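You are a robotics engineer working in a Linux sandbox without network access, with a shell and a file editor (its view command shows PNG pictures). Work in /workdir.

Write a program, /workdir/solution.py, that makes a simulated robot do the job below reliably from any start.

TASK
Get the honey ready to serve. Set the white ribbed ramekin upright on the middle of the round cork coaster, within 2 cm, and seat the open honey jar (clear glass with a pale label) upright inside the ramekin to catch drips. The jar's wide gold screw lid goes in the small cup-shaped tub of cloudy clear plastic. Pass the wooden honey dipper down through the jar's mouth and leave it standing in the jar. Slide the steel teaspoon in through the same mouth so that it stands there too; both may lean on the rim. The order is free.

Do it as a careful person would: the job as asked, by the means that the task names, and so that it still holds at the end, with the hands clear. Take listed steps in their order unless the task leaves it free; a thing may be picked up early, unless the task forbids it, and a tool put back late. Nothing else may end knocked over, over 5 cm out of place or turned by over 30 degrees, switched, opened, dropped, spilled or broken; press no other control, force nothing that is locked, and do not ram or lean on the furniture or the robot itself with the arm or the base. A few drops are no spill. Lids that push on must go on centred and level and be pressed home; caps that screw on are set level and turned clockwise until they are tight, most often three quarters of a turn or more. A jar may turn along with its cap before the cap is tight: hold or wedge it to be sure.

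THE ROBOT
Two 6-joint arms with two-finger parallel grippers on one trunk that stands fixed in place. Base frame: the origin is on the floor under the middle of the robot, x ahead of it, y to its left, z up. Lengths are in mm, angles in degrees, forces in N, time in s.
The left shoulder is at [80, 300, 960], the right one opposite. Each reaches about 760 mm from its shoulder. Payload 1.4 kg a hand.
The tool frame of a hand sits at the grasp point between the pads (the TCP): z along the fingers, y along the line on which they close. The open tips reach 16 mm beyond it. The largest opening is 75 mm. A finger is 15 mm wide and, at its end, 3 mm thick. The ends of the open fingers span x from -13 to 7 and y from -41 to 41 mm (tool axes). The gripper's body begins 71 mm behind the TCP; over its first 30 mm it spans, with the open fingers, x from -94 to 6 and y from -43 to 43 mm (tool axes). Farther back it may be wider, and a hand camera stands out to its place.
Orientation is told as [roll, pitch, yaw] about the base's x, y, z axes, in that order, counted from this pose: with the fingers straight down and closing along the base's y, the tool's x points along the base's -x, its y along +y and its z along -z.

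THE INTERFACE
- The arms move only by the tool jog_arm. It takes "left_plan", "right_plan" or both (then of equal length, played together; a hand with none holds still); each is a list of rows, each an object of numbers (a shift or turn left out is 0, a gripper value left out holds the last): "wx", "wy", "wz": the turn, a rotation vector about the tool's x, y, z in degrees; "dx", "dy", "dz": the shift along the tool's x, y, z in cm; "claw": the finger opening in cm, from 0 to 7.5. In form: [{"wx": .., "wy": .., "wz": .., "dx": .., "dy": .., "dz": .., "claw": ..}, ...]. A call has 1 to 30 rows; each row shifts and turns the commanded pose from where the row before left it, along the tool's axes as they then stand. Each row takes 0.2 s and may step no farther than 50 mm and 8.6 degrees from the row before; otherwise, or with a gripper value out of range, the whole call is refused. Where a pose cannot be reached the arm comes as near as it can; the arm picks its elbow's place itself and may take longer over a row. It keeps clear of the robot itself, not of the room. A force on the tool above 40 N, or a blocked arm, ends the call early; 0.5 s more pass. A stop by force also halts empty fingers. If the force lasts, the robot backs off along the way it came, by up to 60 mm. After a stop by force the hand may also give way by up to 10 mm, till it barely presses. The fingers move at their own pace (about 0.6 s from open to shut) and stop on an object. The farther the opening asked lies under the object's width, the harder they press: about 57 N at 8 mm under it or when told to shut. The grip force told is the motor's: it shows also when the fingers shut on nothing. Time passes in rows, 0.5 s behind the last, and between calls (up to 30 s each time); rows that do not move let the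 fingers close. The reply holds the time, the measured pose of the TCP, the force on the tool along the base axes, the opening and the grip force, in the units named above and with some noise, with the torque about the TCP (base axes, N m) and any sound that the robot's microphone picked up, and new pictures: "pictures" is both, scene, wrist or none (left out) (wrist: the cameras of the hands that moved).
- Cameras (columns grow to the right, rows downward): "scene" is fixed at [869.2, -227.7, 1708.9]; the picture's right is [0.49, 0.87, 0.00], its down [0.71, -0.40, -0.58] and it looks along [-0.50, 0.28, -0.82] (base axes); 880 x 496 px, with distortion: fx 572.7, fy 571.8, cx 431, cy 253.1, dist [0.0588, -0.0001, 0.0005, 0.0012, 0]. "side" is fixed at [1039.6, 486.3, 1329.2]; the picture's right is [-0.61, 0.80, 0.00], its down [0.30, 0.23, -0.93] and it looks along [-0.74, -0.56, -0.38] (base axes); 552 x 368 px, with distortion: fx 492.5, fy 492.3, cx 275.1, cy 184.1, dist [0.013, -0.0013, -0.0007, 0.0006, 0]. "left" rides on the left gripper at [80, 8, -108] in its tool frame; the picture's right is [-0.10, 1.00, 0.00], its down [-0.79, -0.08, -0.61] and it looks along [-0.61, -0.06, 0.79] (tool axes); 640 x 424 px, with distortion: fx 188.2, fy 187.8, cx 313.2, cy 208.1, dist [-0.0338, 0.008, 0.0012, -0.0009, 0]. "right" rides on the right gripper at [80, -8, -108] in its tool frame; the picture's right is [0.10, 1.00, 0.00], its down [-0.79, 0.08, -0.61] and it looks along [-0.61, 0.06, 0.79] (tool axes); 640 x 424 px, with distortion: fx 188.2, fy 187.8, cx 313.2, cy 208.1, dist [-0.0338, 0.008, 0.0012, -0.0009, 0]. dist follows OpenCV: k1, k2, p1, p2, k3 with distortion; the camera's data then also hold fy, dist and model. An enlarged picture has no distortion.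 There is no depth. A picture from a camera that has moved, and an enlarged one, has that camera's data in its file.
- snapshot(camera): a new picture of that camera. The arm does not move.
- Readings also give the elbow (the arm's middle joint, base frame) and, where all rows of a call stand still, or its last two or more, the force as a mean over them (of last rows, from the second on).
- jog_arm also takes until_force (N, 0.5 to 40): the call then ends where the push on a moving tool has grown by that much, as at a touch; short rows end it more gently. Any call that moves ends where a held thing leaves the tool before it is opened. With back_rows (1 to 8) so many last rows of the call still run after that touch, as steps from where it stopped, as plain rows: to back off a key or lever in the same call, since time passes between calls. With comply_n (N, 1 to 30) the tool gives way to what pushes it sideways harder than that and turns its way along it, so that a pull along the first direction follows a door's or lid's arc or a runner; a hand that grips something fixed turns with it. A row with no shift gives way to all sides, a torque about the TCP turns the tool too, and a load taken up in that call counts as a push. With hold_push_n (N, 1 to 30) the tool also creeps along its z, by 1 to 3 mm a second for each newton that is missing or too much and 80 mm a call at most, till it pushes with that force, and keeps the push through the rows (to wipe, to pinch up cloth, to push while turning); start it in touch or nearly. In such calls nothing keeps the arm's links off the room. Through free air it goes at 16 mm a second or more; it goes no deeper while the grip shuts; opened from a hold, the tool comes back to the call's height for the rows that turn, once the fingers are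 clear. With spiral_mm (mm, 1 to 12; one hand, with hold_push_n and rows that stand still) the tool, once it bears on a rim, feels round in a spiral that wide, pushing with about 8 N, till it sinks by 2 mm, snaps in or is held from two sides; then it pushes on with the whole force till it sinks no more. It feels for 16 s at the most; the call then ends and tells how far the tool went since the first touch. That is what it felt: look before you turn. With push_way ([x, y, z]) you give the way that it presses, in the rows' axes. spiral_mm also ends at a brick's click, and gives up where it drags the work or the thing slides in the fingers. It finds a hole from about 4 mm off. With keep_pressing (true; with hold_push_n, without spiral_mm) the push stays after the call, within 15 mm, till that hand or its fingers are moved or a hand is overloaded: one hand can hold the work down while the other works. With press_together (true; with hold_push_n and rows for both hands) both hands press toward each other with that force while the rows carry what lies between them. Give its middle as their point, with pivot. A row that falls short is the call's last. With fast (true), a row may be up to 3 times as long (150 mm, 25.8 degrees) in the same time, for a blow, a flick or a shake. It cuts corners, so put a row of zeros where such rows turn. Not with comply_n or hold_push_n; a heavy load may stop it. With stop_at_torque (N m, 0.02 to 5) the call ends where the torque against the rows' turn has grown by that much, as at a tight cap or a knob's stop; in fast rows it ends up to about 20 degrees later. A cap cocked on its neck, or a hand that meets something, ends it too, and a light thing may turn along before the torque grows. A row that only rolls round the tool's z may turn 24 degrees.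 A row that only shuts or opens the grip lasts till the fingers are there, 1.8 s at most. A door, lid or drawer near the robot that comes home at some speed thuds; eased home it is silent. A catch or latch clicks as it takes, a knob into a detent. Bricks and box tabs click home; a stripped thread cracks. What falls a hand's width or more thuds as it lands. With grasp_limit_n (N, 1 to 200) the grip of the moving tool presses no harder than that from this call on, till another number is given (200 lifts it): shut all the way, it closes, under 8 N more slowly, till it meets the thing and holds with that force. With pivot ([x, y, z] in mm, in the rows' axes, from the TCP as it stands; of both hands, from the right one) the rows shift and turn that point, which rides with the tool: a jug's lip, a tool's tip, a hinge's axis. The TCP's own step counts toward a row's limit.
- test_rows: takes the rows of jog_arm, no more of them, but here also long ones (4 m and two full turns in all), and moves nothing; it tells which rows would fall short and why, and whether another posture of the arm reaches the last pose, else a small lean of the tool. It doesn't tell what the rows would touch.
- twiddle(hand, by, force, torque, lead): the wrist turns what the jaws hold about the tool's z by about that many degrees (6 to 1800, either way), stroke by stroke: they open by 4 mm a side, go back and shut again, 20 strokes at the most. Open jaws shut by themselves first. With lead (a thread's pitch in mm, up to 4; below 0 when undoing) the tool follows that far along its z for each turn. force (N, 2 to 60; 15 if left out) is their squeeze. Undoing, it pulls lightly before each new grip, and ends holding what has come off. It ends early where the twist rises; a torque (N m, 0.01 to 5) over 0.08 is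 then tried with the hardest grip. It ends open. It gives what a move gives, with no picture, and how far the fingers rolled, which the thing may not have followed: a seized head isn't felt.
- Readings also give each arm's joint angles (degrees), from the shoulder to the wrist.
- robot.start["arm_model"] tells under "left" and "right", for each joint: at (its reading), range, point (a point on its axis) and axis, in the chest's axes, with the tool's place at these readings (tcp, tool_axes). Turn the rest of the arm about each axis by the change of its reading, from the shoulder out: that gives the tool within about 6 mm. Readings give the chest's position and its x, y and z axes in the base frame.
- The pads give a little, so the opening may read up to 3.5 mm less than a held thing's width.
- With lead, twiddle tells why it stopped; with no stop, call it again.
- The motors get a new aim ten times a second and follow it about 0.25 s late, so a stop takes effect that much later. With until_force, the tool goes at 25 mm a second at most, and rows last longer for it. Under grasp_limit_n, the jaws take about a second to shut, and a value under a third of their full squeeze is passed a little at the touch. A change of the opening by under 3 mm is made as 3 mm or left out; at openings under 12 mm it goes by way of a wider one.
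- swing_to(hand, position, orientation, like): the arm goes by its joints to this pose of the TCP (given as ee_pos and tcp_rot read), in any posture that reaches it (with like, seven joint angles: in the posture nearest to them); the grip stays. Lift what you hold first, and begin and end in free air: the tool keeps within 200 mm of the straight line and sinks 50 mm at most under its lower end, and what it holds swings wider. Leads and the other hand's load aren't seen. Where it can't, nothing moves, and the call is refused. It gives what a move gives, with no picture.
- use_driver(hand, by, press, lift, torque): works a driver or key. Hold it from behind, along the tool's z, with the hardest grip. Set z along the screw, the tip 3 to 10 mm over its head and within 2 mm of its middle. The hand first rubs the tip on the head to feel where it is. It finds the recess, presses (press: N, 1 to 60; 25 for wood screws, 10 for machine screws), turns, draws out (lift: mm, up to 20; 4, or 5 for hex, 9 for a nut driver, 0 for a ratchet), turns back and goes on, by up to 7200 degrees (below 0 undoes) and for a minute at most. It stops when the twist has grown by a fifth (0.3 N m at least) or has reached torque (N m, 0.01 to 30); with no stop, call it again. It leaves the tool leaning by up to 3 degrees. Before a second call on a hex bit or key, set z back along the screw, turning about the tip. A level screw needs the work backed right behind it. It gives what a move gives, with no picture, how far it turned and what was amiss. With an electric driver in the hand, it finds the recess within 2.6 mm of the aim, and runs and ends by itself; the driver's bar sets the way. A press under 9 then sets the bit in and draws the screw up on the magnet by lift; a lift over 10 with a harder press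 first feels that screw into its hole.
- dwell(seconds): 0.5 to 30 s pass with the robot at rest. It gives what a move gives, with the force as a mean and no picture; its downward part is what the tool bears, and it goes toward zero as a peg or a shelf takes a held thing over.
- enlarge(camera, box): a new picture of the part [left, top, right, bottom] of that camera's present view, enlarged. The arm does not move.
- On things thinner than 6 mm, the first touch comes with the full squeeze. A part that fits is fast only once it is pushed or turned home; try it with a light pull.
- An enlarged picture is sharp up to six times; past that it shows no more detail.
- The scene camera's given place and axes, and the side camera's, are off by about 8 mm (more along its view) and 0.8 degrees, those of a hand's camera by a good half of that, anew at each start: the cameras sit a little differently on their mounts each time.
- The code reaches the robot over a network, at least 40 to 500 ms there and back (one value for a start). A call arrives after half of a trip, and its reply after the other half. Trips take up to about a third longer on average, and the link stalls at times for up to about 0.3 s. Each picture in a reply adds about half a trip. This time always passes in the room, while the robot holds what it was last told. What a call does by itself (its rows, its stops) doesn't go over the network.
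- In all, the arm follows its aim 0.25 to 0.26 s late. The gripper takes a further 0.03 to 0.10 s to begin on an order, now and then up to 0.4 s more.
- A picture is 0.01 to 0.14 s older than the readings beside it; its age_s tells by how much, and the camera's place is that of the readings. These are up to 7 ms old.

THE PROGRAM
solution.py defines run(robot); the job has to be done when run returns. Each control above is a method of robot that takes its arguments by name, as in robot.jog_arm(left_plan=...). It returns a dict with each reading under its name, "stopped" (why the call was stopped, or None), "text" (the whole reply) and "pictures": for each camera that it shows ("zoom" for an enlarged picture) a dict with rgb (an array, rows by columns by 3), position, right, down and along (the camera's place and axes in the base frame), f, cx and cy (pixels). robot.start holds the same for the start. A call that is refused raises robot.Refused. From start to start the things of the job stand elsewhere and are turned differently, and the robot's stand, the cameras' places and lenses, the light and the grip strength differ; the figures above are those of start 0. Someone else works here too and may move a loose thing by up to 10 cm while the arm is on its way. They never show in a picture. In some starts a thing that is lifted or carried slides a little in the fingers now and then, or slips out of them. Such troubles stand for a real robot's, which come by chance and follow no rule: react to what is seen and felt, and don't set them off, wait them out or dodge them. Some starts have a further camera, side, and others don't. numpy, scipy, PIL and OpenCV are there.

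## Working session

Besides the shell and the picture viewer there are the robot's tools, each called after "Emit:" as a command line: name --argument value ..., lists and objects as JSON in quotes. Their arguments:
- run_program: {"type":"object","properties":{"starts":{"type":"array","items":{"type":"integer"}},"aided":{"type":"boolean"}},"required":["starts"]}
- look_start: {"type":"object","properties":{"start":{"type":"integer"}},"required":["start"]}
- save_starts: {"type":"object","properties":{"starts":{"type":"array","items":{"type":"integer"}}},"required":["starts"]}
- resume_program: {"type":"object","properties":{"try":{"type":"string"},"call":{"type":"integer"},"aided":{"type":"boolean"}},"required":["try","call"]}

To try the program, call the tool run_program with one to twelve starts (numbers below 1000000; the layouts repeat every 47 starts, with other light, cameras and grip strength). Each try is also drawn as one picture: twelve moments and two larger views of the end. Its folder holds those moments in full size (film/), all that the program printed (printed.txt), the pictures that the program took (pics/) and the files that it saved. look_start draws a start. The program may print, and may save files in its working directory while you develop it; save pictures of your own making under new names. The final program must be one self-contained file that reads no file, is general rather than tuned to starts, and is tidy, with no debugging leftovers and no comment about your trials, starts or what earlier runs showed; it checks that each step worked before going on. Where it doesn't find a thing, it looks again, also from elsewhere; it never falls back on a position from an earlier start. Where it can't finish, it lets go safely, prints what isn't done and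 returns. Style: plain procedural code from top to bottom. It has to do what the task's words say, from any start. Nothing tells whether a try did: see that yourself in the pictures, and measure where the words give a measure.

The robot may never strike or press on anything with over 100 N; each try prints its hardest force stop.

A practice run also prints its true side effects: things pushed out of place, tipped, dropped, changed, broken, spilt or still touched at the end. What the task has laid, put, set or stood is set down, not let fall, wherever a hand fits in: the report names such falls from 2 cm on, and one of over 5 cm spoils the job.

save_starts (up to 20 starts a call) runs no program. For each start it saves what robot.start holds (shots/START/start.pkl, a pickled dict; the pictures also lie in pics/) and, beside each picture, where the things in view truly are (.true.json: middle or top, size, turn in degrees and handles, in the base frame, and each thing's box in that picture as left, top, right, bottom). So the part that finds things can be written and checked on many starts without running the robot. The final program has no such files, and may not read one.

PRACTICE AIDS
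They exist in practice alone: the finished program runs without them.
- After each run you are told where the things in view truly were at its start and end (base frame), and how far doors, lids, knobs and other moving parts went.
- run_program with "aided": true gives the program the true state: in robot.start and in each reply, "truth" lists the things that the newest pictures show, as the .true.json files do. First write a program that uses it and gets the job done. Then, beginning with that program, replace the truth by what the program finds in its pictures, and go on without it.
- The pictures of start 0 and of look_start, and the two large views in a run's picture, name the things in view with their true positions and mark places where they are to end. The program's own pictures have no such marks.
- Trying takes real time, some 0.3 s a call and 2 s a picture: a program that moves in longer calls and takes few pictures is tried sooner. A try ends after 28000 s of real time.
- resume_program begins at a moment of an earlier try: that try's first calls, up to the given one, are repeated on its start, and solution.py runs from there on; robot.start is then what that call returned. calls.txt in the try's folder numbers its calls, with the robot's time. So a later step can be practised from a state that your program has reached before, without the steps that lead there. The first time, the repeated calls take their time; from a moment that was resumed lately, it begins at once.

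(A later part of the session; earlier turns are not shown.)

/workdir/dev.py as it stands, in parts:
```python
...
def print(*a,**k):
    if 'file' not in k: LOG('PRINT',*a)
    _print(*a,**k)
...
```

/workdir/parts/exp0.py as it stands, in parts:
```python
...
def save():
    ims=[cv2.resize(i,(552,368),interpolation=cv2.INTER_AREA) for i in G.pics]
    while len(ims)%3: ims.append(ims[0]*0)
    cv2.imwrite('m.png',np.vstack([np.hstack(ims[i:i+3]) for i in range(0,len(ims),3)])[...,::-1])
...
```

View /workdir/runs/046_start148/film.png

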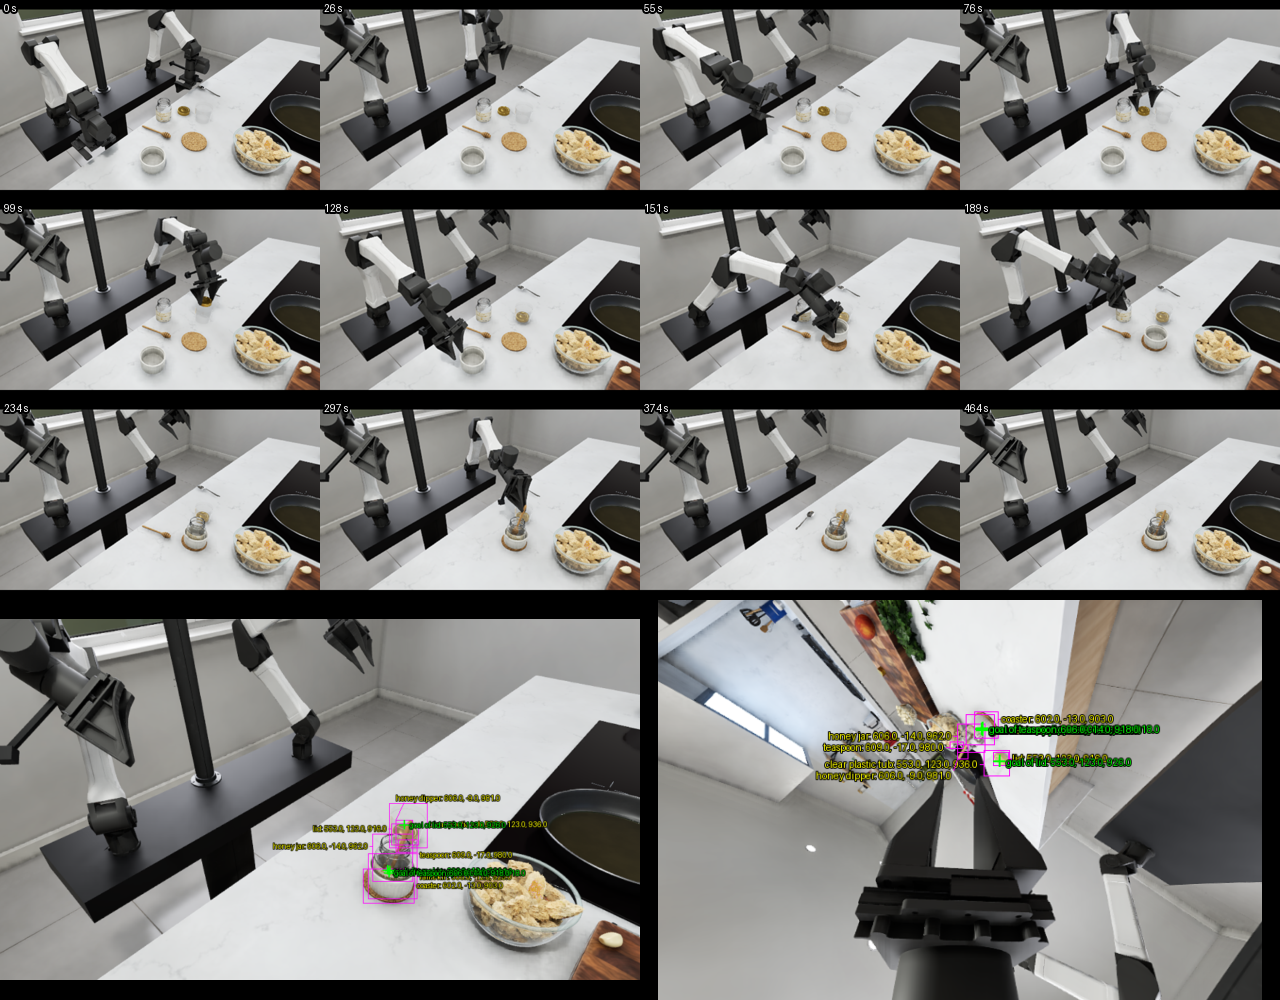

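View /workdir/runs/046_start146/film.png

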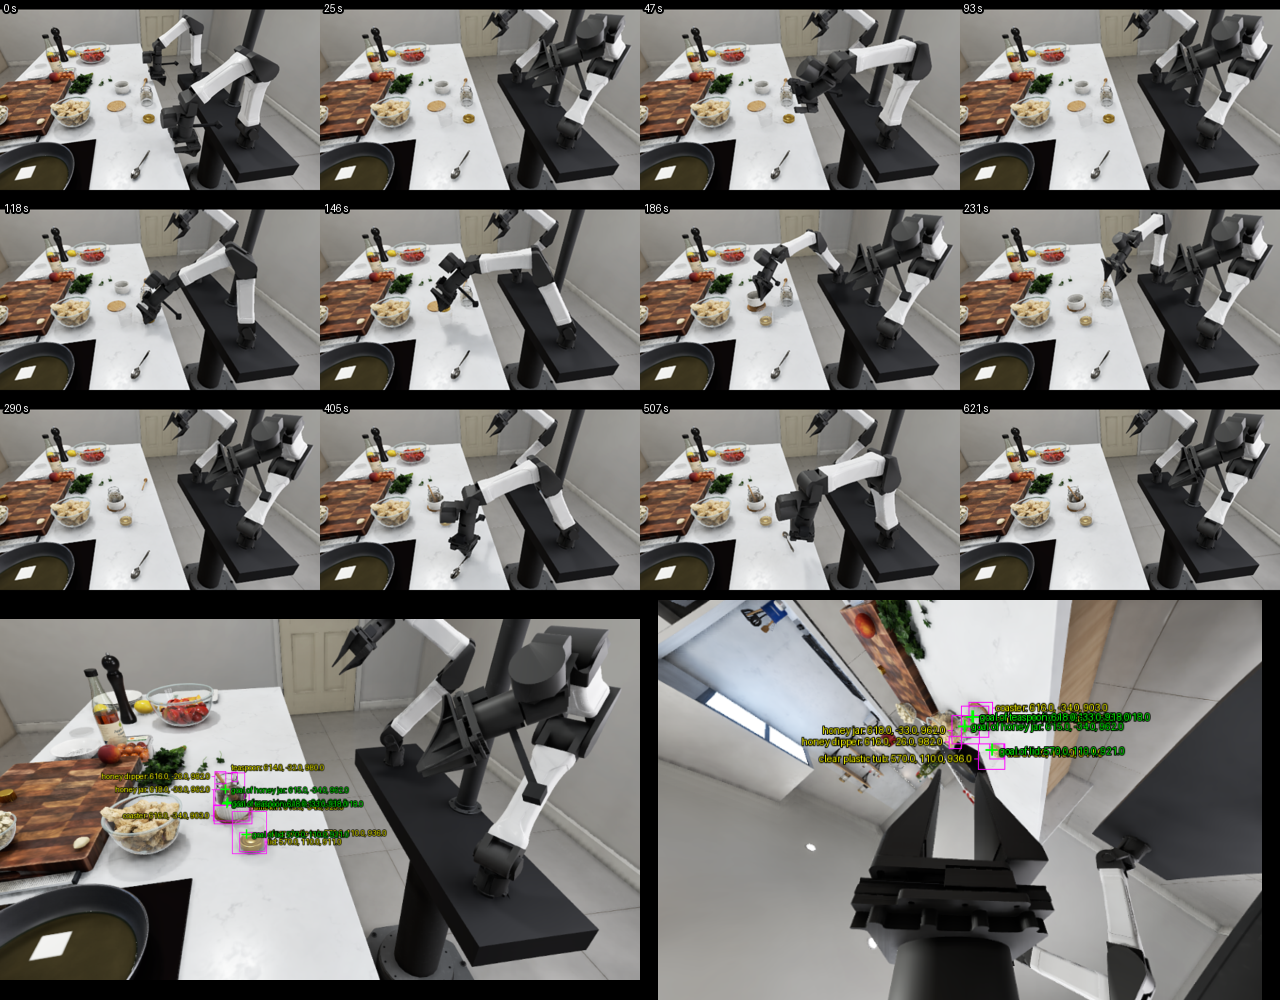

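```bash
cd /workdir && cat > /tmp/endzoom.py <<'E'
import glob, json, numpy as np
from PIL import Image
ends={148:([553,123,936],[606,-14,985]),153:([578,185,936],[547,45,985]),157:([594,93,936],[610,-43,985])}
rows=[]
for s,(tub,jar) in ends.items():
    fs=sorted(glob.glob(f'runs/046_start{s}/pics/*'))
    print(s,len(fs),[f.split('/')[-1] for f in fs[-10:]])
    pngs=[f for f in fs if f.endswith(('.png','.jpg'))][-4:]
    row=Image.new('RGB',(1600,300))
    for i,f in enumerate(pngs):
        im=Image.open(f).convert('RGB'); im.thumbnail((400,300)); row.paste(im,(400*i,0))
    rows.append(np.array(row))
Image.fromarray(np.vstack(rows)).save('/tmp/ends046.png')
E
python3 /tmp/endzoom.py; python3 -c "
from PIL import Image
for s in (148,153,157):
    import glob
    f=sorted(glob.glob(f'/workdir/runs/046_start{s}/film/*'))[-1]; print(f, Image.open(f).size)
"
```

```text
148 290 ['405_zoom.json', '405_zoom.png', '406_zoom.json', '406_zoom.png', '407_zoom.json', '407_zoom.png', '408_zoom.json', '408_zoom.png', '409_zoom.json', '409_zoom.png']
153 304 ['419_zoom.json', '419_zoom.png', '420_zoom.json', '420_zoom.png', '421_zoom.json', '421_zoom.png', '422_zoom.json', '422_zoom.png', '423_zoom.json', '423_zoom.png']
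157 360 ['465_zoom.json', '465_zoom.png', '466_zoom.json', '466_zoom.png', '467_zoom.json', '467_zoom.png', '468_zoom.json', '468_zoom.png', '469_zoom.json', '469_zoom.png']
/workdir/runs/046_start148/film/11_464s.png (640, 400)
/workdir/runs/046_start153/film/11_438s.png (640, 400)
/workdir/runs/046_start157/film/11_453s.png (640, 400)
```

View /tmp/ends046.png

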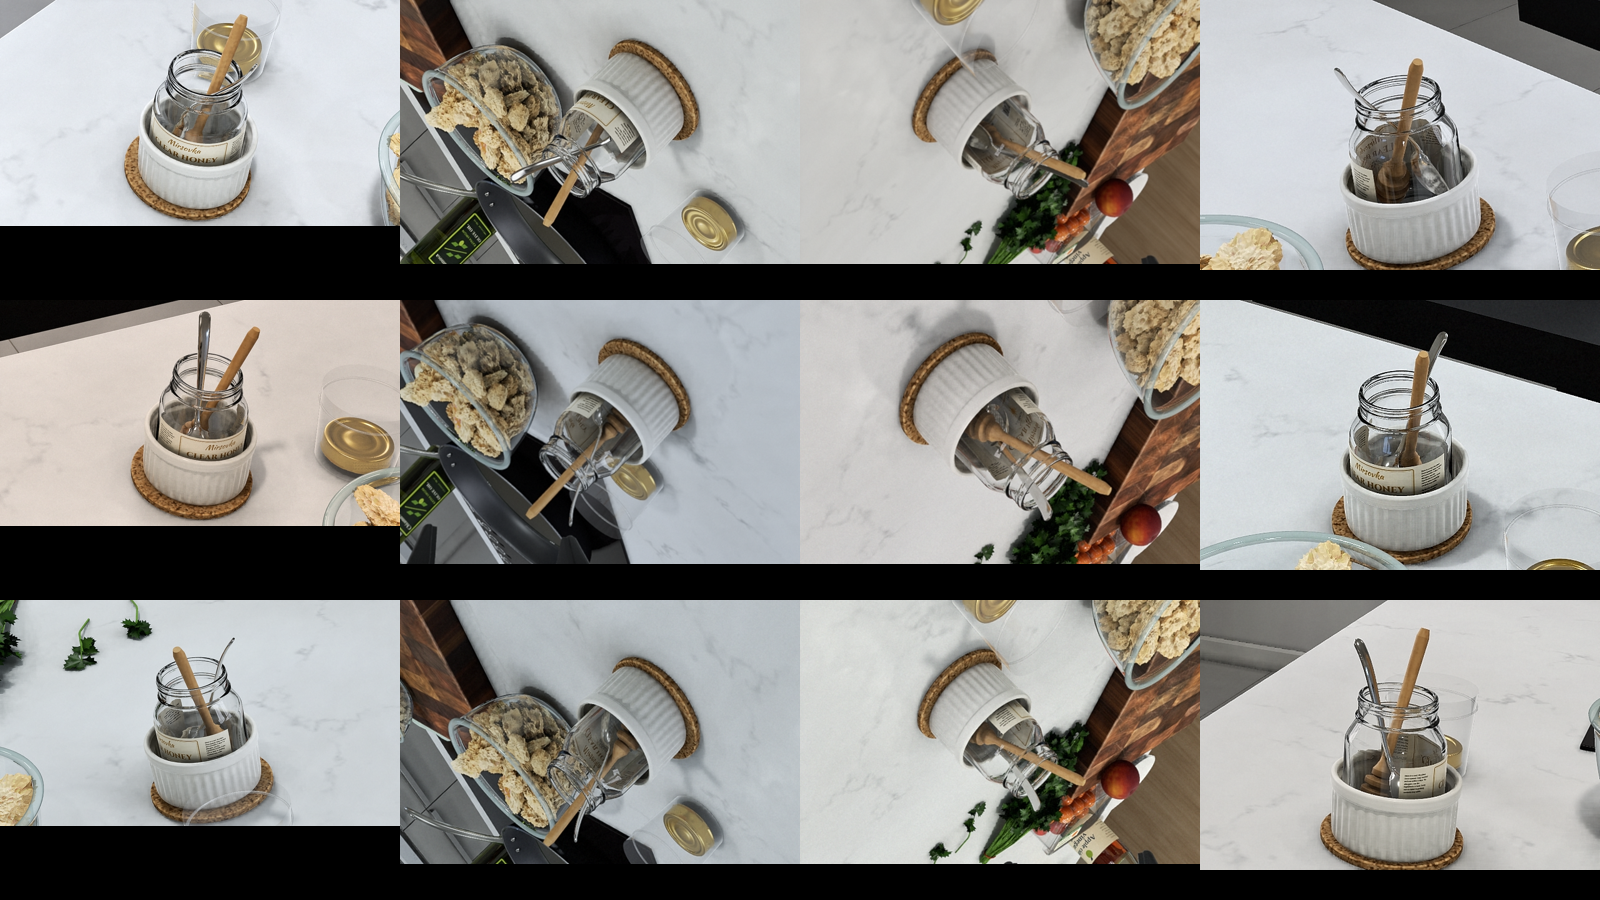

